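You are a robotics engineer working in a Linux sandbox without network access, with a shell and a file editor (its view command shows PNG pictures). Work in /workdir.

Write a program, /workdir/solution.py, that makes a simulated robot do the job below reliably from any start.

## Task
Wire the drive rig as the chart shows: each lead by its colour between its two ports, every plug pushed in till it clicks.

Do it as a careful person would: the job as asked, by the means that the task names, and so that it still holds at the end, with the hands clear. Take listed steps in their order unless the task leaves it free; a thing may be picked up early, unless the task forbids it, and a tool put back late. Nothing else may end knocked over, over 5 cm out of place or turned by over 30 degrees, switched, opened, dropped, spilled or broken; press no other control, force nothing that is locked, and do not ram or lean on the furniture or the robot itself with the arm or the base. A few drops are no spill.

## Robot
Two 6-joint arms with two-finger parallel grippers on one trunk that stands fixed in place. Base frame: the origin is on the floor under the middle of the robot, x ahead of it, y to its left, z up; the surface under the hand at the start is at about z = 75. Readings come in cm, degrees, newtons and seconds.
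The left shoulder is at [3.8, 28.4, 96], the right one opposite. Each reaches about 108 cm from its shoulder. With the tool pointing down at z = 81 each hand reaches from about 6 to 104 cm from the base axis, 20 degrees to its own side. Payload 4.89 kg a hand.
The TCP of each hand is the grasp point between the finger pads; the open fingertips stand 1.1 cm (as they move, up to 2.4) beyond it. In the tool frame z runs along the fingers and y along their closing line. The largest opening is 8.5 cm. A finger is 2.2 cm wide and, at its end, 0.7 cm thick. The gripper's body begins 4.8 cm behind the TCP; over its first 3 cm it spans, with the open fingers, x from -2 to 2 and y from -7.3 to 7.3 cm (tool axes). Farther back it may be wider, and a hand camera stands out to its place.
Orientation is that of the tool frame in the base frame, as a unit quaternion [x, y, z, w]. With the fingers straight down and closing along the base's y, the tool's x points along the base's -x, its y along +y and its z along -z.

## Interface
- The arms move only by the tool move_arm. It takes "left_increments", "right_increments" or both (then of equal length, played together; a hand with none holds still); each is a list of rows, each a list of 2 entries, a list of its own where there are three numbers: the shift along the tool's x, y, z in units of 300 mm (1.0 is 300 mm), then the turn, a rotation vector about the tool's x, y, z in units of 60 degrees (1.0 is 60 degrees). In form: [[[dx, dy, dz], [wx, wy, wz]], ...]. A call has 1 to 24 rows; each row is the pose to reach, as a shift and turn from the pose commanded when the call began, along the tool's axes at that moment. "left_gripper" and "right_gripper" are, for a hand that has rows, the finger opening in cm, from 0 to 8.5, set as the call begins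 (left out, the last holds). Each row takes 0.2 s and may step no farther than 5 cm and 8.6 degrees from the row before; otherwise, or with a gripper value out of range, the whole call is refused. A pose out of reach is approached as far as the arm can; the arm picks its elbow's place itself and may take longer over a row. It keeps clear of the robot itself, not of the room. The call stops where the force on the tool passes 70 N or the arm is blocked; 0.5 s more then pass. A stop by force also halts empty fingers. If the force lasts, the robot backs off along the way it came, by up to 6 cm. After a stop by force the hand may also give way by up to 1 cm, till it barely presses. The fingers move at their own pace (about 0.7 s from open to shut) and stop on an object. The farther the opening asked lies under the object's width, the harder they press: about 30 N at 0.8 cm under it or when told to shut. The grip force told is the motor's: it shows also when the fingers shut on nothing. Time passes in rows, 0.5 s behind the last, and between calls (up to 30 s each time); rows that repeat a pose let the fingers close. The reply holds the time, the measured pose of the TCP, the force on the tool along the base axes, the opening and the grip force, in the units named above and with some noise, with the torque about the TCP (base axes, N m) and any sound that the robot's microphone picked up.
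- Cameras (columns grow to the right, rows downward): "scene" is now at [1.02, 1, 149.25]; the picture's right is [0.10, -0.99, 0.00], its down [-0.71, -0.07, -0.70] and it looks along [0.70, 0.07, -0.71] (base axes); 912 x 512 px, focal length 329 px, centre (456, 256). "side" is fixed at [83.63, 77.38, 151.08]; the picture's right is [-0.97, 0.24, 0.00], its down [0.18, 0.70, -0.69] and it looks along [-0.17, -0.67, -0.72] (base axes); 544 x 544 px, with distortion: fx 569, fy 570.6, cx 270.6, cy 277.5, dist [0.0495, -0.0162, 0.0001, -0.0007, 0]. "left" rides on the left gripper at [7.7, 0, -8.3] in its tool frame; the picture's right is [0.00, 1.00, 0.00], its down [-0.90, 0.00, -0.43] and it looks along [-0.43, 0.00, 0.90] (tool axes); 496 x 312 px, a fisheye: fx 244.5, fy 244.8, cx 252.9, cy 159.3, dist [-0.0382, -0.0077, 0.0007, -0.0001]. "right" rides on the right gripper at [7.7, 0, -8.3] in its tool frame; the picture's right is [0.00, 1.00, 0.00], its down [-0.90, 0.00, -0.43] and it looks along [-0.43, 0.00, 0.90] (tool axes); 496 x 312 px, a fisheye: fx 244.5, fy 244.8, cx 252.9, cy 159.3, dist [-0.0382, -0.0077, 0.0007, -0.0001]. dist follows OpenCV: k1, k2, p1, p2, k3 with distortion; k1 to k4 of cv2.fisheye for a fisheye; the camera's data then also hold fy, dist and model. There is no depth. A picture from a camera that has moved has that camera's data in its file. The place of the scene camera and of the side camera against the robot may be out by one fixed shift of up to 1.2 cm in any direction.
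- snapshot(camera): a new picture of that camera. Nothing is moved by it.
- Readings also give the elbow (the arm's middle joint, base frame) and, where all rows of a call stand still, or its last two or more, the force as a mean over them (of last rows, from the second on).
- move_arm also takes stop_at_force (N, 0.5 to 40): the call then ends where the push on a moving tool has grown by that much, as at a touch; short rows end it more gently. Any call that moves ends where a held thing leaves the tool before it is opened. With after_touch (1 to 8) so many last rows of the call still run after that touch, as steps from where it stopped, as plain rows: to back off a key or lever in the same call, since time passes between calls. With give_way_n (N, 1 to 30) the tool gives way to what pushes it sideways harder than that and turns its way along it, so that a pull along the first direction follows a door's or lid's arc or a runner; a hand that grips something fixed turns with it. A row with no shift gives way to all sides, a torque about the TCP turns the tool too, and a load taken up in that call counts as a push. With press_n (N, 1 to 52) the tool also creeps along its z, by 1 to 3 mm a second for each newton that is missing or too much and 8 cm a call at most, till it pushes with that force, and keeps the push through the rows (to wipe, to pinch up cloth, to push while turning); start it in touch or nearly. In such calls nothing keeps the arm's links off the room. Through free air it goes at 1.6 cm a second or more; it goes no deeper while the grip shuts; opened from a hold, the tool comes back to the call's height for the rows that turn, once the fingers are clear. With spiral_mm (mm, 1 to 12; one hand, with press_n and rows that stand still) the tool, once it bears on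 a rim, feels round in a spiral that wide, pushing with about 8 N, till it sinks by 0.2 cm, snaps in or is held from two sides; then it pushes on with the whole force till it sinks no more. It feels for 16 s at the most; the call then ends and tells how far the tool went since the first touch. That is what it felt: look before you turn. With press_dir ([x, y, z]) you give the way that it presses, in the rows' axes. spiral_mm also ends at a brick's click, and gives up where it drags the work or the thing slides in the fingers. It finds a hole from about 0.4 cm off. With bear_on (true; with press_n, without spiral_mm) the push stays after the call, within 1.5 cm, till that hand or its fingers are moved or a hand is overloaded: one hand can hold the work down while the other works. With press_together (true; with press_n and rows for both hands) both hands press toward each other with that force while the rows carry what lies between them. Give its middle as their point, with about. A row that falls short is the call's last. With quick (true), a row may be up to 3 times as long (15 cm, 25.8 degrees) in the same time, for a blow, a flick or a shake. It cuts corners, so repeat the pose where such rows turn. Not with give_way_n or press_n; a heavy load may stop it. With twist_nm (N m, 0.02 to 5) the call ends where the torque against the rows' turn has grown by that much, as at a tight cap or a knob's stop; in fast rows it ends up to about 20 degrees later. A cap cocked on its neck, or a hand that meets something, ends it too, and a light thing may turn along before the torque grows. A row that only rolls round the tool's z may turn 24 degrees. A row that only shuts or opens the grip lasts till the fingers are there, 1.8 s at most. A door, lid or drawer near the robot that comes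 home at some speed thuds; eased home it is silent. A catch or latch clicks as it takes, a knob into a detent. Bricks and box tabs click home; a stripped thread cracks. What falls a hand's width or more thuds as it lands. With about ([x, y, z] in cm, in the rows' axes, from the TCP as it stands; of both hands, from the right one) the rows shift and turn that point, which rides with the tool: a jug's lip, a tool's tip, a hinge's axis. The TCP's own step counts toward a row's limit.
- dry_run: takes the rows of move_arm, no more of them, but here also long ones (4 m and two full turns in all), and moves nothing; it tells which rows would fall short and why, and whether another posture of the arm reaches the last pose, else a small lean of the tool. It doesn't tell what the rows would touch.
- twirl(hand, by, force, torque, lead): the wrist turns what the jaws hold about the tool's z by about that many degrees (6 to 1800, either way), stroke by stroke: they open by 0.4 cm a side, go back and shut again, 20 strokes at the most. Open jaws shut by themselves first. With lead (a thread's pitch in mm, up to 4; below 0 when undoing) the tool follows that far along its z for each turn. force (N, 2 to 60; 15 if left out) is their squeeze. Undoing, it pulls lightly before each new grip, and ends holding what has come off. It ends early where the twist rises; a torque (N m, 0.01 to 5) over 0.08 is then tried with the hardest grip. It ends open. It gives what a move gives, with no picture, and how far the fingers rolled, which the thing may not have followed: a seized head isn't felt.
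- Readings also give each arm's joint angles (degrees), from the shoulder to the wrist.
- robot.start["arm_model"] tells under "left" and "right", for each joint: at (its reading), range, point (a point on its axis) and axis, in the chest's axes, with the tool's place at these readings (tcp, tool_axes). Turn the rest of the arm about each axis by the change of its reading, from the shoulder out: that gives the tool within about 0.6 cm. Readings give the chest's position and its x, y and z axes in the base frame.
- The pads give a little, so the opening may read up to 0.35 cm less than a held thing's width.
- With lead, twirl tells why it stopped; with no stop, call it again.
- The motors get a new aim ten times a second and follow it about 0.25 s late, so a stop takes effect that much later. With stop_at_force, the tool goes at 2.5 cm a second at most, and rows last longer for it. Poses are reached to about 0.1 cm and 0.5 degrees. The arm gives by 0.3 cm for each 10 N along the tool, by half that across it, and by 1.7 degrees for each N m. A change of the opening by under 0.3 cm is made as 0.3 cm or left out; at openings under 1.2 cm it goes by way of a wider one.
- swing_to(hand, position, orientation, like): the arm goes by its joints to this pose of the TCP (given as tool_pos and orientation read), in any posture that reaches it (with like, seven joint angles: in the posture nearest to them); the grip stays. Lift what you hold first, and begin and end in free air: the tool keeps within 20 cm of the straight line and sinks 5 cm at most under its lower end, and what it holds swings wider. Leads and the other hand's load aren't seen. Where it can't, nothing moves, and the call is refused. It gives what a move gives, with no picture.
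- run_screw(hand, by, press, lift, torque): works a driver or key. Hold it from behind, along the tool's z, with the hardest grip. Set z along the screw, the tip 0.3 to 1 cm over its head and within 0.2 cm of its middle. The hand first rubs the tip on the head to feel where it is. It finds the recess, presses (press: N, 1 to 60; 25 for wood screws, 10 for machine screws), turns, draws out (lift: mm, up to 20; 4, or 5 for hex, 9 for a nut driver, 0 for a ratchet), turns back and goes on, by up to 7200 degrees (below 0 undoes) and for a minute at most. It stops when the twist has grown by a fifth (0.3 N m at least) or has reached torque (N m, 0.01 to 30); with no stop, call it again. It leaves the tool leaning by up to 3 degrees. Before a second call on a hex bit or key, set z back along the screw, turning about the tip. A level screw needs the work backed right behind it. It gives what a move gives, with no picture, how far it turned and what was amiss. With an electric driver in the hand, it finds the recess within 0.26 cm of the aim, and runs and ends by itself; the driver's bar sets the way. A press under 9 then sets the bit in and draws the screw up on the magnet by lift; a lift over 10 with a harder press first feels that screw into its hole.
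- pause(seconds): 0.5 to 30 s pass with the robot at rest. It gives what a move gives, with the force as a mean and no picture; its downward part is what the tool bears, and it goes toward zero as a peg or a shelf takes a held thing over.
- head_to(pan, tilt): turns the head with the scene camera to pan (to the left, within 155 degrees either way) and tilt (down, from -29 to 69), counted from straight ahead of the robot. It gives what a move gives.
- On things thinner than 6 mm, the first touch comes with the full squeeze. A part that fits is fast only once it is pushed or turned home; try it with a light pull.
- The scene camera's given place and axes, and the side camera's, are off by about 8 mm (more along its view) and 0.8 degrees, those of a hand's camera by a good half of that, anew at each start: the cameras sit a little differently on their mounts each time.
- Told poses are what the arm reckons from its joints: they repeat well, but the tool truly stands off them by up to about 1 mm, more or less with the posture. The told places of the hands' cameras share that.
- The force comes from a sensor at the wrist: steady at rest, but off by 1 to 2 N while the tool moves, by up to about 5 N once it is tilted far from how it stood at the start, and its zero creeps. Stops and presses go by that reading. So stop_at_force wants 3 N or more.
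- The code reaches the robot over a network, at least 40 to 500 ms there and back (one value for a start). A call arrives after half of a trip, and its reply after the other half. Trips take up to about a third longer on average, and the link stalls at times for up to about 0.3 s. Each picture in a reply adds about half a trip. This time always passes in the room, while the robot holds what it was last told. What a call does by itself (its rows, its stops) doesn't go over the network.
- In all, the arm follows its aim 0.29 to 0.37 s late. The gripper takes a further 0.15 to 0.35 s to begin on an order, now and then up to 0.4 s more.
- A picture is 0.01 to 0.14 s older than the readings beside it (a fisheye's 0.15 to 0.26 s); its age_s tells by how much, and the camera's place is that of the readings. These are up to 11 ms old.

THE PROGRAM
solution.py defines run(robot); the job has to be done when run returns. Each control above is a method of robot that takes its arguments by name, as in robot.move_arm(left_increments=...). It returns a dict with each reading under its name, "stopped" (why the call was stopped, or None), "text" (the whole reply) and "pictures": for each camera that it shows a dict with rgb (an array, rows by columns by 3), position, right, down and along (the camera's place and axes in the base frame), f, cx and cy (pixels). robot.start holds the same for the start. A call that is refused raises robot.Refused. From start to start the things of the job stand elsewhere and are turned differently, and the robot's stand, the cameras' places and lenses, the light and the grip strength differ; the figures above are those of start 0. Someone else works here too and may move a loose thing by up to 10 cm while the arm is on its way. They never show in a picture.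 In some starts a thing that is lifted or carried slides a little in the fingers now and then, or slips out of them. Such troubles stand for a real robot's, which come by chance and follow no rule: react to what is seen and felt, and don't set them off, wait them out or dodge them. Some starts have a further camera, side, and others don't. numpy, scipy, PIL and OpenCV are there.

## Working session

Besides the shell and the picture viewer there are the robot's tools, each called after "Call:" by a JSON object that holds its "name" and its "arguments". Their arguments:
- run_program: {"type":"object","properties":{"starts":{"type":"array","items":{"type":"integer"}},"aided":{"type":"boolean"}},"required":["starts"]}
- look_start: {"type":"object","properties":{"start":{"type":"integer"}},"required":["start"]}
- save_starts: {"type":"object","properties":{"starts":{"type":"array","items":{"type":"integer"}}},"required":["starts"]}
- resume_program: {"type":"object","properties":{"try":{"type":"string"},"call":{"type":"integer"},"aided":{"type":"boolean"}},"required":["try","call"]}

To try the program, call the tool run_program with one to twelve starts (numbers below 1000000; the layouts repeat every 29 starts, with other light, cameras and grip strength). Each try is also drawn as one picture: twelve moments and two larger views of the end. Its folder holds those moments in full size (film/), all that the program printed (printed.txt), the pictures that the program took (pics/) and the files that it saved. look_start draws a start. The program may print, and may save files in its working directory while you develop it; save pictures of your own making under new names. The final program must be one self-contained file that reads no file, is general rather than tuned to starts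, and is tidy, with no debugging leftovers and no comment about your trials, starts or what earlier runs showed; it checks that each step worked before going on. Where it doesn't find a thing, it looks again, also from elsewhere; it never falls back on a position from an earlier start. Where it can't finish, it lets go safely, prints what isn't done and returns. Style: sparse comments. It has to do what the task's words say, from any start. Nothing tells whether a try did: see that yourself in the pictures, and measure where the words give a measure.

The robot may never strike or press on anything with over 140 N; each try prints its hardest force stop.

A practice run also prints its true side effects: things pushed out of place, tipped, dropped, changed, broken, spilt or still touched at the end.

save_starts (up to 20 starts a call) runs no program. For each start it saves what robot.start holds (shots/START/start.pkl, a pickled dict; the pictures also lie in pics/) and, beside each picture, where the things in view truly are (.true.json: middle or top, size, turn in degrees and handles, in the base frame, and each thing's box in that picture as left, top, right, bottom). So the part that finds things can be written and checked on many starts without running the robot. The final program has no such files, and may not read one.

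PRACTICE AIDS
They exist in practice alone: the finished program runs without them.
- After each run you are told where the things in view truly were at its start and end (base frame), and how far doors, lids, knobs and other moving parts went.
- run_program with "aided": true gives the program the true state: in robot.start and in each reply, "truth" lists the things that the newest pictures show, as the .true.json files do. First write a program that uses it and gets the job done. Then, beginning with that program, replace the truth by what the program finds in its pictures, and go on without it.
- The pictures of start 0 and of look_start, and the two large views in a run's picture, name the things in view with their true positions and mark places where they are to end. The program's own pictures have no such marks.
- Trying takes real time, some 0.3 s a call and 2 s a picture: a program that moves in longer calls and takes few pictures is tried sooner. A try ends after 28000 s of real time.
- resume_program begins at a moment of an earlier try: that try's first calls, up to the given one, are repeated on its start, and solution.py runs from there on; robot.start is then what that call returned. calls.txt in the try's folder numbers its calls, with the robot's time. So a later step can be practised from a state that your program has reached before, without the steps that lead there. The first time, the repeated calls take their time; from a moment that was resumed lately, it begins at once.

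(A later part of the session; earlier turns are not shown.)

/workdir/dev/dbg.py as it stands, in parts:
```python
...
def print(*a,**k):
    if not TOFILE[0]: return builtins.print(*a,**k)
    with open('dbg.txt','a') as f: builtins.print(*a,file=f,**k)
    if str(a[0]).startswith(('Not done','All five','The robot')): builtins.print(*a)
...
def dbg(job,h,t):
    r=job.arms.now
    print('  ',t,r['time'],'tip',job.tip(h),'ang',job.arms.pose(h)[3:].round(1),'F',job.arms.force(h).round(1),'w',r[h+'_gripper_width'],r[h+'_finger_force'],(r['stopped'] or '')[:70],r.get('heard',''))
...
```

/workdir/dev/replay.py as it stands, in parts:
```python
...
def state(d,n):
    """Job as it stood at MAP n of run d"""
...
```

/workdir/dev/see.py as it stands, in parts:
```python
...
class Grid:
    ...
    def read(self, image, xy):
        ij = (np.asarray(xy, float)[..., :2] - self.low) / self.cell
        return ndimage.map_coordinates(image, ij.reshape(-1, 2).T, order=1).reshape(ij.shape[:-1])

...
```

```bash
cd /workdir && cat dev/rig.py dev/arm.py
```

```text
from collections import Counter, namedtuple
from functools import partial
from itertools import product

import cv2
import numpy as np
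from scipy import ndimage
from scipy.optimize import least_squares
from scipy.sparse import csr_matrix
from scipy.sparse.csgraph import dijkstra
from scipy.spatial.distance import cdist
from scipy.spatial.transform import Rotation as Rot

TABLE = 75.0
# Rig frame: origin on the table under the middle of the port row, x into the boxes, y to the left.
PORT_Y = np.array([33.75, 24.25, 14.75, 9.75, 4.75, -0.25, -9.75, -19.25, -24.25, -33.75])
PORT_Z = 3.6
SQUARE = (5, 7, 8, 9)
BOXES = (('yellow', 33.75, 4.2), (None, 24.25, 2.75), ('red', 7.25, 10.6), (None, -9.75, 2.75),
         ('green', -21.75, 5.4), ('blue', -33.75, 2.9))
BOX_TOP = 6.5
BOARD_Y = 41.0

def rot_z(a):
    return Rot.from_euler('z', a, degrees=True).as_matrix()

class View:
    """A picture with its camera; mount corrects the told place (cm) and axes (degrees)."""
    def __init__(self, pic, mount=np.zeros(6)):
        self.pic = pic
        self.rgb = pic['rgb']
        axes = np.array([pic['right'], pic['down'], pic['along']], float).T
        self.at = np.array(pic['position'], float) + axes @ mount[:3]
        self.axes = axes @ Rot.from_rotvec(mount[3:], degrees=True).as_matrix()

    def project(self, points):
        pic = self.pic
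        q = (np.asarray(points, float) - self.at) @ self.axes
        if pic.get('model') == 'fisheye':
            r = np.maximum(np.hypot(q[..., 0], q[..., 1]), 1e-9)
            t = np.arctan2(r, q[..., 2])
            s = t * np.polyval([*pic['dist'][::-1], 1], np.minimum(t, 1.6) ** 2) / r
        else:
            s = 1 / np.maximum(q[..., 2], 1e-3)
        return np.stack([pic['cx'] + pic['f'] * q[..., 0] * s,
                         pic['cy'] + pic.get('fy', pic['f']) * q[..., 1] * s], -1)

    def sample(self, image, points):
        uv = self.project(points).astype(np.float32)
        return cv2.remap(image, uv[..., 0], uv[..., 1], cv2.INTER_LINEAR)

class Rig:
    def __init__(self, x, y, z, yaw):
        self.origin, self.yaw, self.axes = np.array([x, y, z], float), yaw, rot_z(yaw)
    def world(self, p):
        return np.asarray(p, float) @ self.axes.T + self.origin
    def local(self, p):
        return (np.asarray(p, float) - self.origin) @ self.axes
    def port(self, k):
        return self.world([0, PORT_Y[k], PORT_Z])

def tints(rgb):
    c = cv2.GaussianBlur(rgb.astype(np.float32), (0, 0), 1.0)
    r, g, b = np.moveaxis(c / (c.sum(-1, keepdims=True) + 30), -1, 0)
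    raw = {'red': r - np.maximum(g, b) - 0.05, 'green': g - np.maximum(r, b),
           'blue': b - np.maximum(r, g) - 0.1, 'yellow': np.minimum(r, g) - b - 0.08}
    return {k: np.clip(v / 0.12, 0, 1) for k, v in raw.items()}

def rough_rig(view):
    """The pose at which the four coloured boxes best cover their colours, and its score."""
    tint = tints(view.rgb)
    def scores(poses):
        total = np.zeros(len(poses))
        c, s = np.cos(np.radians(poses[:, 2:])), np.sin(np.radians(poses[:, 2:]))
        for colour, y, half in BOXES:
            if colour is None:
                continue
            inside = [(0, y + half * k, z) for k in (-0.8, 0, 0.8) for z in (1.8, 3.0, 4.3)]
            outside = [(0, y + (half + 1.8) * k, 2.5) for k in (-1, 1)] + [(-0.8, y + half * k, 0.2) for k in (-0.6, 0.6)]
            p = np.array(inside + outside)
            w = np.r_[np.full(len(inside), 1 / len(inside)), np.full(len(outside), -1 / len(outside))]
            pts = np.stack([poses[:, :1] + c * p[:, 0] - s * p[:, 1], poses[:, 1:2] + s * p[:, 0] + c * p[:, 1],
                            TABLE + p[:, 2] + 0 * c], -1)
            total += view.sample(tint[colour], pts) @ w
        return total
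    best = np.array([82.0, 0, 0])
    for span, step in (((26, 30, 24), (2, 2, 3)), ((3, 3, 4), (0.3, 0.3, 0.5))):
        grid = np.stack(np.meshgrid(*[np.arange(-a, a + b / 2, b) for a, b in zip(span, step)]), -1).reshape(-1, 3) + best
        score = scores(grid)
        near = score > score.max() - 0.1
        best = grid[near].mean(0) if step[0] < 1 else grid[score.argmax()]
    return Rig(best[0], best[1], TABLE, best[2]), score.max() / 4

FACE_PX = 0.04
def port_template(square):
    half = np.array([1.0, 0.8] if square else [0.65, 0.65])
    y, z = np.meshgrid(*[np.arange(-round(h / FACE_PX), round(h / FACE_PX) + 1) * FACE_PX for h in half])
    edge = np.maximum(abs(y) - 0.64, abs(z) - 0.44) if square else np.hypot(y, z) - 0.29
    return np.clip(edge / 0.12 + 0.5, 0, 1).astype(np.float32)

def port_response(view, rig, k, reach, depth=0.0):
    """How like port k the rig's face looks at offsets of up to reach from its expected place."""
    template = port_template(k in SQUARE)
    n = round(reach / FACE_PX)
    y, z = np.meshgrid(*[(np.arange(m + 2 * n) - (m - 1) / 2 - n) * FACE_PX for m in template.shape[::-1]])
    points = rig.world(np.stack([depth + 0 * y, PORT_Y[k] + y, PORT_Z + z], -1))
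    patch = view.sample(view.rgb.max(-1).astype(np.float32), points)
    response = cv2.matchTemplate(patch, template, cv2.TM_CCOEFF_NORMED)
    return np.where(cv2.matchTemplate((patch < 8).astype(np.float32), template * 0 + 1, cv2.TM_CCORR) > 3, 0, response)

def peak(response):
    i, j = np.unravel_index(response.argmax(), response.shape)
    if not (0 < i < response.shape[0] - 1 and 0 < j < response.shape[1] - 1):
        return np.zeros(2), 0.0
    def vertex(a, b, c):
        return 0.5 * (a - c) / min(a - 2 * b + c, -1e-9)
    at = np.array([j + vertex(*response[i, j - 1:j + 2]), i + vertex(*response[i - 1:i + 2, j])])
    return (at - (np.array(response.shape[::-1]) - 1) / 2) * FACE_PX, response[i, j]

def ports_in_view(view, rig):
    out = []
    for k in range(len(PORT_Y)):
        d = rig.local(view.at) - [0, PORT_Y[k], PORT_Z]
        u, v = view.project(rig.port(k))
        if np.linalg.norm(d) < 32 and -d[0] > 0.5 * np.linalg.norm(d) and 10 < u < view.rgb.shape[1] - 10 and 10 < v < view.rgb.shape[0] - 10:
            out.append(k)
    return out

def find_ports(view, rig, reach):
    """Pixels of the ports, matched first as one row and then one by one."""
    ks = ports_in_view(view, rig)
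    if not ks:
        return {}
    best = (-1, rig)
    for depth in np.arange(-reach, reach + 0.1, 0.5):
        total = sum(np.clip(cv2.dilate(port_response(view, rig, k, reach, depth), np.ones((5, 5))), 0, 1) ** 3 for k in ks)
        shift, score = peak(cv2.GaussianBlur(total, (0, 0), 2))
        if score > best[0]:
            best = (score, Rig(*rig.world([depth, *shift]), rig.yaw))
    found = {}
    for k in ks:
        shift, score = peak(port_response(view, best[1], k, 0.5))
        if score > 0.75:
            found[k] = view.project(best[1].world([0, PORT_Y[k] + shift[0], PORT_Z + shift[1]]))
    return found

def adjust(sights, rig, mounts):
    """Fits the rig's pose and both cameras' mounts to the seen ports."""
    def unpack(x):
        return Rig(*x[:4]), {'left': x[4:10], 'right': x[10:16]}
    def residual(x):
        r, m = unpack(x)
        parts = [(View(pic, m[hand]).project([r.port(k) for k in found]) - list(found.values())).ravel()
                 for hand, pic, found in sights if found]
        return np.r_[np.concatenate(parts) / 0.5, x[4:] / 0.6, (x[2] - TABLE) / 1.0]
    fit = least_squares(residual, np.r_[rig.origin, rig.yaw, mounts['left'], mounts['right']], loss='soft_l1', f_scale=1.5)
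    return *unpack(fit.x), 0.5 * np.median(abs(fit.fun))

HANDS = {'left': 1, 'right': -1}
DOWN = np.diag([-1.0, 1, -1])

def tool_axes(yaw, pitch=0.0, roll=0.0):
    """Fingers down, camera behind them facing the heading yaw; pitch swings the fingertips forward."""
    return Rot.from_euler('ZYX', [yaw, -pitch, roll], degrees=True).as_matrix() @ DOWN

def wrap(a):
    return (a + 180) % 360 - 180

def in_reach(hand, pose, margin=0.5):
    """Whether the elbow stays bent and the wrist within its roll at a pose."""
    side, along = HANDS[hand], tool_axes(*pose[3:])[:, 2]
    wrist = pose[:3] - 24.2 * along - [6, 42 * side, 96]
    azimuth = np.arctan2(wrist[1], wrist[0]) + side * np.arcsin(13.4 / max(np.hypot(*wrist[:2]), 14))
    outward = np.cross(along, [-np.sin(azimuth), np.cos(azimuth), 0])
    stretch = np.sum((wrist - 10 * outward / np.linalg.norm(outward)) ** 2) - 13.4 ** 2
    return 25 ** 2 < stretch < (81 - 2 * margin) ** 2 and abs(pose[3] - np.degrees(azimuth)) < 174 - 20 * margin

class Arms:
    """Poses are [x, y, z, yaw, pitch, roll] of the TCP."""
    def __init__(self, robot):
        self.robot, self.now = robot, robot.start
        self.aim_yaw = dict.fromkeys(HANDS, 0.0)
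        self.heard = []
        self.mount = {hand: np.zeros(6) for hand in HANDS}

    def axes(self, hand):
        return Rot.from_quat(self.now[hand + '_orientation']).as_matrix()

    def pose(self, hand):
        yaw, pitch, roll = Rot.from_matrix(self.axes(hand) @ DOWN).as_euler('ZYX', degrees=True)
        yaw = self.aim_yaw[hand] + wrap(yaw - self.aim_yaw[hand])
        return np.array([*self.now[hand + '_tool_pos'], yaw, -pitch, roll])

    def width(self, hand):
        return self.now[hand + '_gripper_width']

    def force(self, hand):
        return np.array(self.now[hand + '_ft_force'])

    def call(self, **args):
        self.now = self.robot.move_arm(**args)
        if self.now.get('heard'):
            self.heard.append(self.now['heard'])
        return self.now['stopped']

    def move(self, paths, grips=None, step=4.5, hold=0, **options):
        """Takes each hand through its poses in straight lines; returns why it was stopped, if it was."""
        tracks = {}
        for hand, path in paths.items():
            track = [self.pose(hand)]
            for goal in np.array(path, float).reshape(-1, 6):
                start = track[-1]
                n = int(np.ceil(max(np.linalg.norm((goal - start)[:3]) / step, np.linalg.norm((goal - start)[3:]) / 7.0, 1)))
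                track += [start + (goal - start) * k / n for k in range(1, n + 1)]
            tracks[hand] = track[1:]
        total = max(map(len, tracks.values())) + hold
        for first in range(0, total, 22):
            args, count = dict(options), min(22, total - first)
            for hand, track in tracks.items():
                at, axes = self.pose(hand)[:3], self.axes(hand)
                poses = [track[min(first + k, len(track) - 1)] for k in range(count)]
                args[hand + '_increments'] = [
                    [((p[:3] - at) @ axes / 30).tolist(),
                     (Rot.from_matrix(axes.T @ tool_axes(*p[3:])).as_rotvec(degrees=True) / 60).tolist()] for p in poses]
                self.aim_yaw[hand] = poses[-1][3]
                if grips and hand in grips:
                    args[hand + '_gripper'] = grips[hand]
            if self.call(**args):
                break
        return self.now['stopped']

    def go(self, hand, *path, grip=None, **options):
        return self.move({hand: path}, None if grip is None else {hand: grip}, **options)

    def stay(self, hand, rows=1, grip=None, **options):
        if grip is not None:
            options[hand + '_gripper'] = grip
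        return self.call(**{hand + '_increments': [[[0, 0, 0], [0, 0, 0]]] * rows}, **options)

    def nudge(self, hand, shift, hold=0, **options):
        """Shifts the hand's aim, whatever load it is under."""
        rows = int(np.linalg.norm(shift) / 0.8) + 1
        return self.call(**{hand + '_increments': [[(shift @ self.axes(hand) / 30 * min(k + 1, rows) / rows).tolist(), [0, 0, 0]]
                                                   for k in range(rows + hold)]}, **options)

    def picture(self, camera):
        return self.robot.snapshot(camera=camera)['pictures'][camera]

    def view(self, hand):
        view = View(self.picture(hand), self.mount[hand])
        view.clear = clear_pixels(view, self.pose(hand)[:3], self.axes(hand), self.width(hand))
        return view

def park_pose(hand):
    return [50, 48 * HANDS[hand], 102, 0, 0, 0]

CAL_VIEWS = ((-13, 24, 9, 0, 25), (-10, 22, 8, 35, 10), (-14, 18, 10, 0, 45), (-9, 19, 8, -35, 10), (-7, 17, 6.5, 0, 10))

def survey_ports(arms, rig):
    """Refines a rough pose of the rig, and the hand cameras' mounts, on the ports; None where too few of them fit."""
    sights, mounts = [], {hand: np.zeros(6) for hand in HANDS}
    for x, y, z, yaw, pitch in CAL_VIEWS:
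        arms.move({hand: [[*rig.world([x, y * side, z]), rig.yaw + yaw * side, pitch, 0]] for hand, side in HANDS.items()}, hold=2)
        reach = 1.5 if sum(len(found) for _, _, found in sights) > 2 else 4.0
        for hand in HANDS:
            pic = arms.picture(hand)
            sights.append((hand, pic, find_ports(View(pic, mounts[hand]), rig, reach)))
        if not any(found for _, _, found in sights):
            return None
        rig, mounts, _ = adjust(sights, rig, mounts)
    sights = [(hand, pic, find_ports(View(pic, mounts[hand]), rig, 0.5)) for hand, pic, _ in sights]
    if len({k for _, _, found in sights for k in found}) < 7:
        return None
    rig, arms.mount, error = adjust(sights, rig, mounts)
    print('rig', rig.origin, rig.yaw, error, [len(s[2]) for s in sights])  # dbg
    return rig if error < 0.5 else None

def locate_rig(arms):
    """Finds the rig with the head camera and then the hand cameras, turning the head elsewhere if need be."""
    for head in (None, (0, 42), (20, 36), (-20, 36)):
        arms.move({hand: [park_pose(hand)] for hand in HANDS}, dict.fromkeys(HANDS, 8.5))
        if head:
            arms.robot.head_to(pan=head[0], tilt=head[1])
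        rough, score = rough_rig(View(arms.picture('scene')))
        rig = score > 0.45 and survey_ports(arms, rough)
        if rig:
            return rig
    return None
```

```bash
cd /workdir && cat dev/see.py dev/dbg.py; cat dev/replay.py dev/sum.py dev/sub.py
```

```text
COLOURS = ('red', 'yellow', 'green', 'blue', 'white')
TIP = 2.4
BODY = np.array([1.38, 0.75, 0.7])
TAIL = 2.4
LEAD = 33.7
STRIDE = 0.5

def gripper_boxes(width):
    """The gripper as boxes (low corner, high corner) in the tool frame."""
    h = width / 2
    side = [((-1.1, h, -1.2), (1.1, h + 0.7, TIP)), ((-1.1, h, -1.2), (1.1, h + 1.3, 1.7)),
            ((-1.4, h, -3.2), (1.4, h + 3.0, -1.0)), ((-1.9, 0, -5.0), (1.9, h + 3.8, -3.2)),
            ((-1.9, 0, -10.3), (1.9, 7.0, -5.0))]
    mirrored = [((lo[0], -hi[1], lo[2]), (hi[0], -lo[1], hi[2])) for lo, hi in side]
    return side + mirrored + [((-5.6, -3.8, -20), (3.8, 3.8, -8.2)), ((3.8, -1.8, -11), (9.5, 1.8, -8))]

def box_points(lo, hi, step):
    return np.stack(np.meshgrid(*[np.linspace(a, b, int(np.ceil((b - a) / step)) + 1) for a, b in zip(lo, hi)]), -1).reshape(-1, len(lo))

def outline(view, solids):
    """The pixels that convex solids, each given by its points, cover."""
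    mask = np.zeros(view.rgb.shape[:2], np.uint8)
    for points in solids:
        pixels = np.clip(view.project(points), -2000, 2000)
        cv2.fillConvexPoly(mask, cv2.convexHull(np.round(pixels).astype(np.int32)), 1)
    return mask

def clear_pixels(view, at, axes, width):
    """Where a hand camera's picture shows neither its own fingers nor the lens's rim."""
    mask = np.zeros(view.rgb.shape[:2], np.uint8)
    cv2.circle(mask, (int(view.pic['cx']), int(view.pic['cy'])), int(0.97 * view.pic['f']), 1, -1)
    hidden = outline(view, [box_points(lo, hi, 1.5) @ axes.T + at for lo, hi in gripper_boxes(width)[:10]])
    mask[cv2.dilate(hidden, np.ones((5, 5))) > 0] = 0
    mask[[0, -1]] = mask[:, [0, -1]] = 0
    return mask

def finger_offset(view, at, axes):
    """How far along the tool's y the camera sees the middle between the fingertips, found by their mirror symmetry."""
    y, z = np.meshgrid(np.arange(-120, 121) * 0.02, np.arange(0.4, 2.0, 0.05))
    patch = view.sample(view.rgb.max(-1).astype(np.float32), np.dstack([np.full(y.shape, 1.1), y, z]) @ axes.T + at)
    edges = np.clip(np.gradient(cv2.GaussianBlur(np.log(patch + 20), (0, 0), 1.5), axis=1), -0.02, 0.02)
    response = cv2.matchTemplate(edges, -edges[:, -41:39:-1], cv2.TM_CCOEFF_NORMED)[0]
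    return (response.argmax() - 40) * 0.01 if response.max() > 0.5 else 0.0

class Grid:
    """Square cells over the table in the rig's frame; rows run along x and columns along y."""
    def __init__(self, low, high, cell):
        self.low, self.cell = np.array(low, float), cell
        self.xy = np.stack(np.meshgrid(*[np.arange(a, b, cell) for a, b in zip(low, high)], indexing='ij'), -1)
        self.shape = self.xy.shape[:2]

    def read(self, image, xy):
        ij = (np.asarray(xy, float)[..., :2] - self.low) / self.cell
        return ndimage.map_coordinates(image, ij.reshape(-1, 2).T, order=1).reshape(ij.shape[:-1])

    def blur(self, image, sigma):
        return cv2.GaussianBlur(image, (0, 0), sigma / self.cell)

def ramp(v, a, b):
    return np.clip((v - a) / (b - a), 0, 1)

def heading_vector(angle):
    return np.array([np.cos(np.radians(angle)), np.sin(np.radians(angle))])

def bearing(v):
    return np.degrees(np.arctan2(v[..., 1], v[..., 0]))

def gap(points, others):
    """The distance from each point to the nearest of the others."""
    return cdist(np.reshape(points, (-1, 2)), np.vstack([others, [1e3, 1e3]])).min(1)

def on_board(p, margin):
    return (p[..., 0] > -margin) & (abs(p[..., 1]) < BOARD_Y)

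def contrast(view, rig, grid, seated, height):
    """Log colours at a height over the table, those of the bare table round about, and each cell's sharpness."""
    points = rig.world(np.dstack([grid.xy, np.full(grid.shape, height)]))
    ray = points - view.at
    distance = np.linalg.norm(ray, axis=-1)
    sharp = view.pic['f'] * -ray[..., 2] / distance ** 2
    plugs = [rig.world(box_points((-3.0, -0.95, -0.9), (0, 0.95, 0.9), 3) + [0, PORT_Y[k], PORT_Z]) for k in seated]
    clear = view.clear * (1 - outline(view, plugs))
    valid = (view.sample(clear.astype(np.float32), points) > 0.99) & (sharp > 2.2) & (-ray[..., 2] > 0.4 * distance)
    valid &= ~on_board(rig.local(points + ray * (height - BODY[2]) / -ray[..., 2:]), 0.3)
    log = np.log(view.sample(view.rgb.astype(np.float32), points) + 8)
    if valid.sum() < 50:
        return log, log, 1e-3 * sharp
    tone = log - log.mean(-1, keepdims=True)
    bare = valid & (np.linalg.norm(tone - np.median(tone[valid][::7], axis=0), axis=-1) < 0.2)

    def small(image):
        return cv2.resize(image.astype(np.float32), None, fx=grid.cell / 0.45, fy=grid.cell / 0.45, interpolation=cv2.INTER_AREA)

    fill = cv2.GaussianBlur(small(log * bare[..., None]), (0, 0), 6) / (cv2.GaussianBlur(small(bare), (0, 0), 6)[..., None] + 1e-6)
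    coarse = np.where(small(bare)[..., None] > 0.99, small(log), fill)
    ground = cv2.medianBlur(np.clip((coarse - 3) * 98 + 0.5, 0, 255).astype(np.uint8), 13).astype(np.float32) / 98 + 3
    ground = cv2.resize(ground, grid.shape[::-1])
    glare = ramp(ground[..., 0], np.log(225), np.log(260))
    return np.where(valid[..., None], log, ground), ground, sharp * np.where(valid, 1 - 0.6 * glare, 1e-3)

def colour_evidence(log, ground, grid):
    gain = 1 + 0.8 * ramp(ground[..., :1], np.log(205), np.log(250))
    r, g, b = np.moveaxis(grid.blur((log - ground) * gain, 0.07), -1, 0)
    across, up = r - (g + b) / 2, (g - b) * 0.866
    hue, strength = np.degrees(np.arctan2(up, across)), np.hypot(across, up)

    def near(centre, half):
        return ramp(abs(wrap(hue - centre)), half + 6, half - 6)

    found = {'red': near(-5, 28) * ramp(strength, 0.15, 0.35) * np.maximum(ramp(g, 0.05, -0.05), ramp(r - g, 0.25, 0.35)),
             'yellow': near(47, 22) * ramp(strength, 0.12, 0.28) * ramp(b - 0.5 * r, -0.12, -0.22) * ramp(r, -0.3, -0.15)
             * ~on_board(grid.xy, 0.8),
             'green': near(128, 35) * ramp(strength, 0.1, 0.24),
             'blue': near(-135, 35) * ramp(strength, 0.07, 0.18) * ramp(log[..., 2] - log[..., 0], 0.28, 0.4),
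             'white': ramp(2 * r - b, 0.12, 0.28) * ramp(b - 0.5 * r, -0.22, -0.12) * ramp(g, -0.05, 0.02) * ramp(r - g, 0.35, 0.25)}
    window = np.ones((2 * round(0.4 / grid.cell) + 1,) * 2)
    for colour, e in found.items():
        level = (e * np.minimum(2 * r - b if colour == 'white' else strength, 0.9)).astype(np.float32)
        found[colour] = (e * ramp(level / (cv2.dilate(level, window) + 1e-6), 0.2, 0.5)).astype(np.float32)
    return found

class Plug:
    def __init__(self, colour, xy, heading, score):
        self.colour, self.xy, self.heading, self.score = colour, np.array(xy, float), wrap(heading), score
        self.cable, self.underpasses = None, []

    def point(self, along, across=0.0):
        return self.xy + np.multiply.outer(along, heading_vector(self.heading)) + np.multiply.outer(across, heading_vector(self.heading + 90))

def plug_kernel(xy, heading, slant, pale):
    """Positive on a plug as seen at a slant, negative round it; a pale plug's nose may look like its body."""
    turn = rot_z(heading)[:2, :2]
    p, s = xy @ turn, slant @ turn
    body = np.min([np.max(abs(p - s * z) - BODY[:2], -1) for z in np.linspace(-0.55, 0.55, 5)], 0)
    radius = np.interp(p[..., 0], [-TAIL, -BODY[0]], [0.3, 0.5]) * np.hypot(1, s[1])
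    tail = np.maximum(abs(p[..., 1]) - radius, abs(p[..., 0] + 1.2) - 1.2)
    edge = np.minimum(body, tail)
    inside = ramp(edge, 0.08, -0.08)
    ring = ramp(edge, 0.6, 0.4) * (1 - inside) * (p[..., 0] > -TAIL)
    if pale:
        ring *= (p[..., 0] < 0) | (abs(p[..., 1]) > 0.65 + 0.4 * abs(s[1]))
    return (inside / inside.sum() - ring / ring.sum()).astype(np.float32) / 2

class Bench:
    """What lies on the table, from the sharpest of some views at each place."""
    def __init__(self, views, rig, grid, seated=(), height=BODY[2]):
        self.grid, self.height = grid, height
        log, ground, sharp = map(np.array, zip(*[contrast(view, rig, grid, seated, height) for view in views]))
        best, self.known = sharp.argmax(0), sharp.max(0) > 0.1
        self.eyes = np.array([rig.local(view.at) for view in views])[best]
        self.colour = colour_evidence(*[np.take_along_axis(a, best[None, ..., None], 0)[0] for a in (log, ground)], grid)

    def slant(self, xy):
        """How far aside a point at xy is seen for each cm of its height."""
        ij = np.clip(np.round((xy - self.grid.low) / self.grid.cell).astype(int), 0, np.array(self.grid.shape) - 1)
        eye = self.eyes[ij[..., 0], ij[..., 1]]
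        return (xy - eye[..., :2]) / (eye[..., 2:] - self.height)

    def socket_tail(self, k):
        xy = np.array([-BODY[0] - TAIL, PORT_Y[k]])
        return xy + 1.1 * (PORT_Z - BODY[2]) * self.slant(xy)

    def others(self, colour):
        return np.max([e for c, e in self.colour.items() if c != colour], 0)

    def fit(self, colour, xy, headings, reach, fine=(-8, -6, -4, -2, 0, 2, 4, 6, 8)):
        """The plug that best explains the colour near xy."""
        own, cell = self.colour[colour], 0.08
        signed = (own - (1 - own) * (1 - self.others(colour))) * self.known
        span = np.arange(-36, 37) * cell
        wide = np.arange(-36 - round(reach / cell), 37 + round(reach / cell)) * cell
        patch = self.grid.read(signed, np.stack(np.meshgrid(wide, wide, indexing='ij'), -1) + xy).astype(np.float32)
        slant, cells = self.slant(xy), np.stack(np.meshgrid(span, span, indexing='ij'), -1)

        def best(angles):
            fits = []
            for heading in angles:
                response = cv2.matchTemplate(patch, plug_kernel(cells, heading, slant, colour == 'white'), cv2.TM_CCORR)
                at = np.array(np.unravel_index(response.argmax(), response.shape))
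                fits.append(Plug(colour, xy + (at - round(reach / cell)) * cell, heading, float(response.max())))
            return max(fits, key=lambda plug: plug.score)

        return best(best(headings).heading + np.array(fine))

    def plugs(self, colour):
        """Likely plugs of a colour, the best first."""
        mass = self.grid.blur(self.colour[colour], 0.55)
        peaks = (mass == cv2.dilate(mass, np.ones((15, 15)))) & (mass > 0.4)
        found = []
        for xy in self.grid.xy[peaks][np.argsort(-mass[peaks])][:6]:
            if all(np.linalg.norm(xy - plug.xy) > 1.5 for plug in found):
                found.append(self.fit(colour, xy, np.arange(0, 360, 15), 1.0))
        return sorted(found, key=lambda plug: -plug.score)

    def tracer(self, colour, start, used=np.zeros((0, 2))):
        """A function that gives a cable's way from start to a point and its unseen length; and the cable's points, far ones last."""
        own = cv2.dilate(self.colour[colour], np.ones((2, 2)))[::2, ::2]
        excuse = np.maximum(cv2.dilate(self.others(colour), np.ones((3, 3))), ~self.known & ~on_board(self.grid.xy, 0.5))[::2, ::2]
        cost = 0.1 + (1 - own) * (1 - 0.6 * excuse)
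        index, xy = np.arange(cost.size).reshape(cost.shape), self.grid.xy[::2, ::2].reshape(-1, 2)
        cost += 0.3 * (gap(xy, used) < 0.7).reshape(cost.shape)
        pairs = [(index[:, :-1], index[:, 1:]), (index[:-1], index[1:]), (index[:-1, :-1], index[1:, 1:]), (index[:-1, 1:], index[1:, :-1])]
        a, b = (np.concatenate([pair[k].ravel() for pair in pairs]) for k in (0, 1))
        weight = (cost.flat[a] + cost.flat[b]) / 2 * np.linalg.norm(xy[a] - xy[b], axis=1)
        first = gap(xy, start).argmin()
        spent, before = dijkstra(csr_matrix((weight, (a, b)), (cost.size, cost.size)), False, first, True)

        def trace(end):
            nodes = [gap(xy, end).argmin()]
            while nodes[-1] != first:
                nodes.append(before[nodes[-1]])
            path = xy[nodes[::-1]]
            path = ndimage.gaussian_filter1d(path + 0.5 * self.slant(path), 1.5, axis=0, mode='nearest')
            length = np.r_[0, np.cumsum(np.linalg.norm(np.diff(path, axis=0), axis=1))]
            marks = np.arange(0, length[-1] + STRIDE, STRIDE)
            unseen = np.mean((1 - own.flat[nodes]) * (1 - excuse.flat[nodes])) * length[-1]
            return np.stack([np.interp(marks, length, path[:, k]) for k in (0, 1)], -1), unseen

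        reached = np.r_[first, np.flatnonzero((spent < 6.5) & (own.ravel() > 0.8))]
        return trace, xy[reached[np.argsort(spent[reached])]]

    def unbroken(self, colour, cable, near):
        """How well the worst-seen point of a cable shows, among its points near a crossing."""
        steps = np.flatnonzero(near)
        fine = np.arange(steps[0] - 1, steps[-1] + 1, 0.15)
        line = np.stack([np.interp(fine, np.arange(len(cable)), cable[:, k]) for k in (0, 1)], -1)
        aside = heading_vector(bearing(line[-1] - line[0]) + 90)
        band = (line - 0.5 * self.slant(line))[:, None] + np.outer(np.arange(-0.4, 0.41, 0.1), aside)
        return self.grid.read(self.colour[colour], band).sum(1).min()

    def underpasses(self, colour, cable, cables):
        """Where a cable runs under others, as the number of its point and the other cable, in order."""
        found = []
        for other, theirs in cables.items():
            apart = cdist(cable, theirs)
            spans, count = ndimage.label(apart.min(1) < 0.45)
            for span in range(1, (count + 1) * (other != colour)):
                near = spans == span
                if self.unbroken(colour, cable, near) <= self.unbroken(other, theirs, apart[near].min(0) < 0.45):
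                    found.append((np.flatnonzero(near)[0], theirs))
        return sorted(found, key=lambda crossing: crossing[0])

    def lead(self, colour, ports):
        """A lead's cable and its loose plugs (a hidden one has the score 0), given the ports that it is in; None if it isn't seen."""
        if len(ports) == 2:
            trace, _ = self.tracer(colour, self.socket_tail(ports[0]))
            return trace(self.socket_tail(ports[1]))[0], []
        plugs = [plug for plug in self.plugs(colour) if plug.score > 0.4][:4]
        if not plugs and not ports:
            return None
        first = None if ports else plugs.pop(0)
        trace, reached = self.tracer(colour, self.socket_tail(ports[0]) if ports else first.xy)
        merit, last = 0.38, None
        for plug in plugs:
            way, unseen = trace(plug.xy)
            misfit = abs(len(way) * STRIDE + TAIL * len(ports) - LEAD)
            doubt = 0.04 * np.clip(misfit - 1.5, 0, 6) + 0.03 * max(unseen - 2, 0)
            if np.linalg.norm(plug.xy - way[0]) > 1.2 and plug.score - doubt > merit:
                merit, last, cable = plug.score - doubt, plug, way
        if last is None:
            cable, _ = trace(reached[-1])
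        elif len(cable) * STRIDE < LEAD - 9:
            # The way cut across a loop, so lead it round the far bend.
            bend = reached[gap(reached, cable).argmax()]
            outward, _ = trace(bend)
            back, _ = self.tracer(colour, bend, outward)[0](last.xy)
            cable = np.vstack([outward[:-1], back])
        if len(cable) < 12:
            return None
        ends = []
        for end, way in ((last, cable), (first, cable[::-1]))[:2 - len(ports)]:
            heading = bearing(way[-1] - way[-7])
            plug = self.fit(colour, end.xy, heading + np.arange(-45, 46, 15), 0.8) if end else Plug(colour, way[-1], heading, 0)
            plug.cable = way
            ends.append(plug)
        return cable, ends

import pickle
np.set_printoptions(precision=2, suppress=True, linewidth=200)
import builtins
TOFILE=[False]
def print(*a,**k):
    if not TOFILE[0]: return builtins.print(*a,**k)
    with open('dbg.txt','a') as f: builtins.print(*a,file=f,**k)
    if str(a[0]).startswith(('Not done','All five','The robot')): builtins.print(*a)
class Spy:
    def __init__(s, robot):
        TOFILE[0]=True; s._r = robot; s.log = []; s.last = robot.start; s.tag = ''; s.truth = robot.start.get('truth'); s.n = 0
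    def __getattr__(s, k):
        f = getattr(s._r, k)
        if k in ('start', 'Refused'): return f
        def g(**a):
            r = f(**a); s.n += 1
            if k == 'snapshot':
                s.truth = r.get('truth')
                s.log.append((s.tag, a['camera'], r['pictures'][a['camera']], {**{q: v for q, v in s.last.items() if q not in ('pictures', 'arm_model')}, 'truth': s.truth, 'call': s.n}))
            elif 'time' in r and k != 'dry_run': s.last = r
            return r
        return g
    def save(s, **extra):
        pickle.dump(s.log, open('log.pkl', 'wb')); pickle.dump(extra, open('extra.pkl', 'wb'))
def tplugs(truth, c):
    lead = [t for t in truth if t['name'] == c + ' lead'][0]
    out = []
    for t in truth:
        if t['name'] == c + ' plug':
            p = np.array(t['centre']); q = min(lead['corners'], key=lambda q: np.linalg.norm(p - q))
            hd = np.degrees(np.arctan2(*(p - q)[1::-1]))
            for y in (t['yaw'] + 90, t['yaw'] - 90):
                if abs(wrap(y - hd)) < 8: hd = wrap(y)
            out.append((p, hd, t))
    return sorted(out, key=lambda q: q[0][1])
def show(tag, a, h):
    r = a.now
    print(tag, r['time'], a.pose(h), 'F', r[h + '_ft_force'], 'T', r[h + '_torque'], 'w', r[h + '_gripper_width'], r[h + '_finger_force'], (r['stopped'] or '')[:90], r.get('heard', ''), r.get(f'the {h} tool went since the first touch', ''))
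def unit(a): return np.array([np.cos(np.radians(a)), np.sin(np.radians(a)), 0])

PAL={'red':(255,40,40),'yellow':(255,220,0),'green':(0,220,0),'blue':(60,100,255),'white':(255,255,255)}
def draw(b):
    im=np.zeros((*b.grid.shape,3),np.float32)+40*b.known[...,None]
    for c,e in b.colour.items(): im+=e[...,None]*np.array(PAL[c])*0.85
    return np.clip(im,0,255).astype(np.uint8)
def tbody(truth,c,rig):
    out=[]
    try:
        for p,hd,t in tplugs(truth,c):
            q=p-(0.2*unit(hd) if c in('blue','white') else 0)
            out.append((rig.local(q),wrap(hd-rig.yaw),t))
    except Exception: pass
    return out
def tag(job,t): job.arms.robot.tag=t
def dbg(job,h,t):
    r=job.arms.now
    print('  ',t,r['time'],'tip',job.tip(h),'ang',job.arms.pose(h)[3:].round(1),'F',job.arms.force(h).round(1),'w',r[h+'_gripper_width'],r[h+'_finger_force'],(r['stopped'] or '')[:70],r.get('heard',''))
def terr(job,p):
    tb=tbody(job.arms.robot.truth or [],p.colour,job.rig)
    if not tb: return ''
    q,h,t=min(tb,key=lambda q:np.linalg.norm(q[0][:2]-p.xy))
    return f"err {(p.xy-q[:2])@rot_z(h)[:2,:2]} {wrap(p.heading-h):.0f} z {t.get('foot_top_z')}"
def dbg_plug(job,t,p): print('  ',t,p.colour,p.xy,round(p.heading),f'sc {p.score:.2f}',terr(job,p))
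def dbg_bench(job,b):
    job.nb=getattr(job,'nb',0)+1
    im=draw(b)
    px=lambda xy:np.round((np.asarray(xy)-b.grid.low)/b.grid.cell)[...,::-1].astype(np.int32)
    for c,w in job.cables.items(): cv2.polylines(im,[px(w)],False,(255,0,255),1)
    for p in job.plugs: cv2.arrowedLine(im,tuple(map(int,px(p.xy))),tuple(map(int,px(p.point(3.5)))),(0,255,255),2,tipLength=0.3)
    cv2.imwrite(f'map{job.nb:02d}.png',im[::-1,::-1,::-1])
    print(f'MAP {job.nb} call {job.arms.robot.n} seated',sorted(job.seated),'missing',[c for c in COLOURS if c not in job.cables],' '.join(f'{p.colour[0]}({p.xy[0]:.0f},{p.xy[1]:.0f},{p.heading:.0f})'+'u'*len(p.underpasses) for p in job.plugs), 'HIDDEN' if any(not p.score for p in job.plugs) else '')
def dbg_step(job,s):
    a=s[2].args; g=a[1]
    print(f'STEP {s[1]} cost {s[0]:.1f} t {job.arms.now["time"]:.0f} {g.hand} {g.kind} tip {g.tip} yaw {g.yaw:.0f} pitch {g.pitch} ->',*[np.round(x,0) for x in a[2:]])
def dbg_held(job,g,p):
    tb=tbody(job.arms.robot.truth or [],p.colour,job.rig); s=''
    if tb:
        tip=job.tip(g.hand); q,h,t=min(tb,key=lambda q:np.linalg.norm(q[0]-tip))
        s=f"inhand {q-tip-[AHEAD,0,BODY[2]-g.tip[2]]} hd {h:.0f} tilt {t['tilt']} z {t.get('foot_top_z')}"
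    print('   held',s)
def dbg_end(job):
    s=''
    for c in COLOURS:
        for q,h,t in tbody(job.arms.robot.truth or [],c,job.rig):
            k=abs(PORT_Y-q[1]).argmin(); s+=f' {c[0]}{k}:{q[0]:.2f}'+('' if abs(q[2]-PORT_Z)<0.2 and k in WIRING[c] else '!!')
    print('END seated',sorted(job.seated),'t',job.arms.now['time'],s)
exec(open('dev/data.py').read())
import re,time
def state(d,n):
    """Job as it stood at MAP n of run d"""
    L,rig,mo=load(d)
    line=[l for l in open((glob.glob(d+'/dbg.txt')+[d+'/printed.txt'])[0]) if l.startswith(f'MAP {n} ')][0]
    call=int(line.split()[3]); seated=set(eval(re.search(r'seated (\[.*?\])',line)[1]))
    i=max(k for k,e in enumerate(L) if e[3]['call']<=call); k=i
    while L[k-1][0]=='survey' and L[k][3]['call']-L[k-1][3]['call']<=3: k-=1
    class R: start={'time':0}; n=0; truth=L[i][3]['truth']
    j=Job(R()); j.rig=rig; j.seated=seated
    views=[mkview(e,mo) for e in L[k:i+1]]
    b=Bench(views,rig,j.grid,seated)
    leads={c:b.lead(c,j.ports(c)) for c in COLOURS}
    j.cables={c:l[0] for c,l in leads.items() if l}; j.plugs=[p for l in leads.values() if l for p in l[1]]
    for p in j.plugs: p.underpasses=b.underpasses(p.colour,p.cable,j.cables)
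    return j,b,views
if __name__=='__main__':
    for a in sys.argv[1:]:
        d,n=a.split(':'); j,b,v=state('runs/'+d,n); t=time.time(); s=j.next_step()
        print(a,round(time.time()-t,1),' '.join(f'{p.colour[0]}({p.xy[0]:.0f},{p.xy[1]:.0f},{p.heading:.0f}|{p.score:.2f}|{len(p.cable)/2}|{[int(k)//2 for k,_ in p.underpasses]})' for p in j.plugs))
        if s[2]: dbg_step(j,s)
import sys,re,glob
for d in sorted(glob.glob(f'runs/{sys.argv[1]}')):
    print('==',d); out='';fs=[]
    for l in open((glob.glob(d+'/dbg.txt')+[d+'/printed.txt'])[0]):
        l=l.rstrip()
        if l.startswith('STEP'):
            m=re.match(r"STEP \('(\w+)', '(\w+)'\) cost (\S+) t (\d+) (\w+) (\w+) tip (\[.*?\]) yaw (\S+) pitch (\d+) -> (.*)",l)
            out+=f"; {m[4]} {m[1][0]} {m[2][:3]} {m[5][0]} {m[6]} {' '.join(str(round(float(x))) for x in m[7][1:-1].split()[:2])} >{re.sub(r'[ .]+',' ',m[10])}"
        elif l.startswith('   shut'):
            w=float(re.search(r' w (\S+)',l)[1])
            if not 1.46<w<1.54: out+=f' w{w}'
        elif l.startswith('   probe'): out+=' |'; fs=[]
        elif l.startswith('      d '):
            t=l.split(); fs.append(float(t[3]))
            if 'snap' in l: out+=f'F{max(fs):.0f}'
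        elif l.startswith('   held') and '[' in l and (max(abs(float(x)) for x in l[l.index('[')+1:l.index(']')].split())>0.3 or abs(float(l.split('tilt ')[1].split()[0])-90)>2): out+=re.sub(r'\s+',' ',l[14:]).split(' hd')[0]+('' if 'tilt 90' in l or 'tilt 89' in l else l[l.find(' tilt'):][:9])
        elif l.startswith('CHECK'): out+=(' ' if l!='CHECK 0' else '\n')+'C'+l[6:]
        elif l.startswith('MAP'):
            if 'missing []' not in l or 'HIDDEN' in l: out+='\n'+l
        elif l.startswith('   close'):
            if float(l.split('sc ')[1][:4])<0.6: out+=' closesc'+l.split('sc ')[1][:4]
        elif not l.startswith('  ') and not l.startswith('rig'): out+='\n'+l[:200]
    print(out)
def sub(path, pairs):
    s=open(path).read()
    for a,b in pairs:
        assert s.count(a)==1,(path,a,s.count(a))
        s=s.replace(a,b)
    open(path,'w').write(s)
```

```bash
cd /workdir && python3 dev/sum.py '019_*57' ; python3 dev/sum.py '019_*53'; python3 dev/replay.py 019_start57:3 019_start57:4 019_start57:5 019_start53:4 019_start53:5 019_start53:6 019_start53:7; cat dev/data.py dev/mont.py
```

```text
== runs/019_start57
; 30 r shi l ends -4 3 >[-25 4 ] -38 0 w2.8; 66 b shi r ends -5 -28 >[-21 -24 ] -17 0 w2.84; 101 w ins r side -15 -43 >9 |F11; 147 w shi r side -14 -11 >[-19 -14 ] 11 0; 182 w shi r side -19 -14 >[-21 -14 ] 4 0; 214 w shi r side -21 -14 >[-21 -14 ] -4 0; 245 w shi r side -21 -14 >[-21 -14 ] 2 0; 277 w shi l side -21 -14 >[-21 -14 ] -1 0; 310 b ins l side -19 2 >5 |F13; 355 b dra l cable -16 -17 >[-19 -6 ] -21 0 w0.24; 389 b ins r side -21 -14 >7 [ 0.02 -0.02 0.38] tilt 74  | | | | |
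blue lead: it did not go home; 476 b shi r ends -19 -10 >[-23 -20 ] -42 0 w2.8; 509 w dra r cable -18 -23 >[-17 -34 ] 36 0 w0.32; 544 b dra r cable -15 -16 >[-19 -6 ] -24 0 w0.28; 578 w ins r side -15 -24 >8 |F14; 622 b ins r side -23 -13 >7 |F15; 669 r ins l side -7 31 >0 |F9; 710 r ins l side -21 10 >2 [-0.33 0.1 0.25] tilt 79  | |F12; 766 y ins l side -24 -2 >1 |F19; 812 y ins l side -22 2 >3 [-0.15 0.11 -0.09] tilt 93  |F9; 852 g ins l side -19 13 >6 |F11; 896 g ins l side -17 15 >4 [ 0.06 0.15 -0.07] tilt 93  |F16
C0 C1 C2 C3 C4 C5 C6 C7 C8 C9
END seated [0, 1, 2, 3, 4, 5, 6, 7, 8, 9] t 1067.8  r2:-1.34 r0:-1.27 y3:-1.36 y1:-1.31 g6:-1.43 g4:-1.38 b7:-1.46 b5:-1.39 w9:-1.51 w8:-1.48
All five leads are plugged in.
== runs/019_start53
; 33 r shi l ends -4 2 >[-21 10 ] -34 0 w2.79; 71 b shi r ends -5 -25 >[-21 -26 ] -14 0 w2.79; 108 r ins l side -16 40 >0 |F17; 157 r ins l side -20 10 >2 |F18; 208 w ins r side -13 -35 >9 |F13; 258 w shi r side -15 -8 >[-19 -14 ] 8 0; 294 w shi r side -19 -14 >[-19 -16 ] 0 0; 328 w shi r side -19 -16 >[-21 -22 ] 4 0; 363 w shi r side -21 -22 >[-21 -18 ] 4 0; 397 b ins r side -15 -2 >5 |F14; 446 b dra l cable -17 -18 >[-17 -6 ] -18 0 w0.23; 481 w dra l cable -20 -23 >[-21 -34 ] 36 0 w0.27; 516 b ins r side -20 -13 >7 |F14; 569 w ins r side -25 -27 >8 |F18; 624 g ins l side -20 16 >6 |F15; 681 g ins l side -15 16 >4 |F10; 729 y ins l side -22 -4 >1 |F14; 786 y ins l side -21 2 >3 |F19
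C0 C1 C2 C3 C4 C5 C6 C7 C8 C9
END seated [0, 1, 2, 3, 4, 5, 6, 7, 8, 9] t 1003.4  r2:-1.41 r0:-1.46 y3:-1.40 y1:-1.44 g6:-1.35 g4:-1.39 b7:-1.33 b5:-1.37 w9:-1.29 w8:-1.31
All five leads are plugged in.
019_start57:3 0.2 r(-25,4,-122|0.78|33.5|[29]) r(-7,31,59|0.82|33.5|[4]) y(-23,-1,76|0.77|33.5|[]) y(-32,-33,-101|0.79|33.5|[]) g(-23,7,-105|0.52|33.5|[]) g(-17,39,85|0.84|33.5|[]) b(-20,2,149|0.84|33.5|[]) b(-20,-25,-119|0.85|33.5|[]) w(-14,-11,86|0.83|34.0|[27]) w(-15,-43,-96|0.87|34.0|[5])
STEP ('white', 'insertions') cost 9.8 t 0 right side tip [-14.97 -43.15   0.27] yaw -96 pitch 8 -> 9
019_start57:4 0.2 r(-25,4,-121|0.78|33.5|[28]) r(-7,31,61|0.82|33.5|[4]) y(-32,-33,-101|0.77|33.5|[]) y(-23,-1,77|0.79|33.5|[]) g(-23,7,-105|0.51|33.5|[]) g(-17,39,85|0.84|33.5|[]) b(-20,2,145|0.83|33.5|[]) b(-20,-25,-127|0.85|33.5|[]) w(-14,-11,89|0.75|32.0|[25])
STEP ('white', 'shifts') cost 7.6 t 0 right side tip [-13.73 -11.1    0.6 ] yaw 89 pitch 8 -> [-19. -14.] 11.0
019_start57:5 0.2 r(-25,4,-123|0.78|34.0|[28]) r(-7,31,58|0.84|34.0|[4]) y(-23,-1,76|0.78|33.5|[]) y(-32,-33,-102|0.79|33.5|[]) g(-23,7,-104|0.51|33.5|[]) g(-17,39,85|0.85|33.5|[]) b(-20,2,117|0.83|33.5|[]) b(-20,-29,-118|0.83|33.5|[]) w(-19,-14,96|0.88|32.5|[22])
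STEP ('white', 'shifts') cost 6.4 t 0 right side tip [-18.8  -14.15   0.27] yaw -84 pitch 8 -> [-21. -14.] 4.0
019_start53:4 0.0 r(-20,10,-109|0.81|33.0|[]) y(-29,-36,-102|0.66|34.0|[]) y(-22,-4,78|0.79|34.0|[]) g(-20,15,-135|0.81|34.0|[18, 27]) g(-10,45,82|0.86|34.0|[5, 14]) b(-21,-26,-109|0.84|33.5|[]) b(-15,5,109|0.85|33.5|[]) w(-14,-3,99|0.74|33.5|[29]) w(-13,-35,-96|0.87|33.5|[3])
STEP ('red', 'insertions') cost 0.1 t 0 left side tip [-20.1   10.3    0.27] yaw -109 pitch 8 -> 2
019_start53:5 0.1 y(-29,-36,-104|0.64|34.0|[]) y(-22,-4,80|0.79|34.0|[]) g(-10,45,81|0.86|34.0|[11]) g(-20,15,-136|0.86|34.0|[21]) b(-21,-26,-109|0.84|34.0|[]) b(-15,5,107|0.85|34.0|[]) w(-14,-3,99|0.73|33.5|[29]) w(-13,-35,-98|0.87|33.5|[3])
STEP ('white', 'insertions') cost 10.1 t 0 right side tip [-13.32 -34.6    0.27] yaw -98 pitch 8 -> 9
019_start53:6 0.1 y(-29,-36,-103|0.66|34.0|[]) y(-22,-4,78|0.79|34.0|[]) g(-10,45,82|0.86|34.0|[]) g(-20,15,-135|0.86|34.0|[]) b(-21,-26,-117|0.85|34.0|[]) b(-15,5,102|0.85|34.0|[]) w(-15,-8,92|0.77|32.0|[25])
STEP ('white', 'shifts') cost 7.8 t 0 right side tip [-14.92  -7.79   0.6 ] yaw -88 pitch 8 -> [-19. -14.] 8.0
019_start53:7 0.1 y(-29,-36,-103|0.63|34.0|[]) y(-22,-4,74|0.79|34.0|[]) g(-20,15,-135|0.86|34.0|[21]) g(-10,45,82|0.86|34.0|[11]) b(-20,-27,-126|0.84|33.5|[]) b(-15,4,94|0.85|33.5|[]) w(-19,-14,100|0.87|32.5|[22])
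STEP ('white', 'shifts') cost 6.5 t 0 right side tip [-19.01 -13.87   0.27] yaw -80 pitch 8 -> [-19. -16.] 0.0
import sys, pickle, glob; sys.path.insert(0,'dev')
exec(open('dev/rig.py').read()); exec(open('dev/arm.py').read()); exec(open('dev/dbg.py').read())
def load(d):
    L=pickle.load(open(d+'/log.pkl','rb')); X=pickle.load(open(d+'/extra.pkl','rb'))
    return L,Rig(*X['rig']),X['mount']
RUNS=sorted(glob.glob('runs/006_*'))
exec(open('dev/see.py').read())
from mont import mont
def mkview(e,mo):
    tag,cam,pic,r=e
    v=View(pic,mo[cam]); v.clear=clear_pixels(v,np.array(r[cam+'_tool_pos']),Rot.from_quat(r[cam+'_orientation']).as_matrix(),r[cam+'_gripper_width'])
    return v
exec(open('dev/job.py').read())
import sys, pickle, cv2, numpy as np
def mont(ims, out, cols=2, scale=1.6, labels=None):
    o=[]
    for i,im in enumerate(ims):
        im=cv2.resize(np.ascontiguousarray(im[...,::-1]),None,fx=scale,fy=scale,interpolation=cv2.INTER_CUBIC)
        if labels: cv2.putText(im,str(labels[i]),(5,20),0,0.6,(0,0,255),2)
        o.append(im)
    H=max(i.shape[0] for i in o); W=max(i.shape[1] for i in o)
    o=[cv2.copyMakeBorder(i,0,H-i.shape[0],0,W-i.shape[1],0) for i in o]
    while len(o)%cols: o.append(np.zeros_like(o[0]))
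    cv2.imwrite(out,np.vstack([np.hstack(o[r:r+cols]) for r in range(0,len(o),cols)]))
if __name__=='__main__':
    L=pickle.load(open(sys.argv[1],'rb')); idx=eval(sys.argv[2])
    mont([L[i][2]['rgb'] for i in idx], sys.argv[3], int(sys.argv[4]) if len(sys.argv)>4 else 2, float(sys.argv[5]) if len(sys.argv)>5 else 1.6, [f'{i} {L[i][0]}' for i in idx])
```

```bash
cd /workdir && cat > dev/t23.py <<'EOF'
exec(open('dev/replay.py').read().split("if __name__")[0])
import sys
from multiprocessing import Pool
def one(a):
    d,n=a
    try:
        j,b,v=state(d,n)
    except Exception as e:
        return None
    return (d,n,j.rig.origin,j.rig.yaw,j.seated,j.cables,j.plugs)
if __name__=='__main__':
    jobs=[]
    for d in sorted(glob.glob('runs/019_*')+glob.glob('runs/010_*')+glob.glob('runs/009_*')):
        f=(glob.glob(d+'/dbg.txt')+[d+'/printed.txt'])[0]
        for l in open(f):
            if l.startswith('MAP') and ' call ' in l: jobs.append((d,int(l.split()[1])))
    print(len(jobs))
    with Pool(4) as p: R=[r for r in p.map(one,jobs,chunksize=8) if r]
    pickle.dump(R,open('dev/states.pkl','wb')); print(len(R))
EOF
nproc; time python3 dev/t23.py
```

```text
2
406
406
real	6m6.360s
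user	11m38.383s
sys	0m18.298s
```

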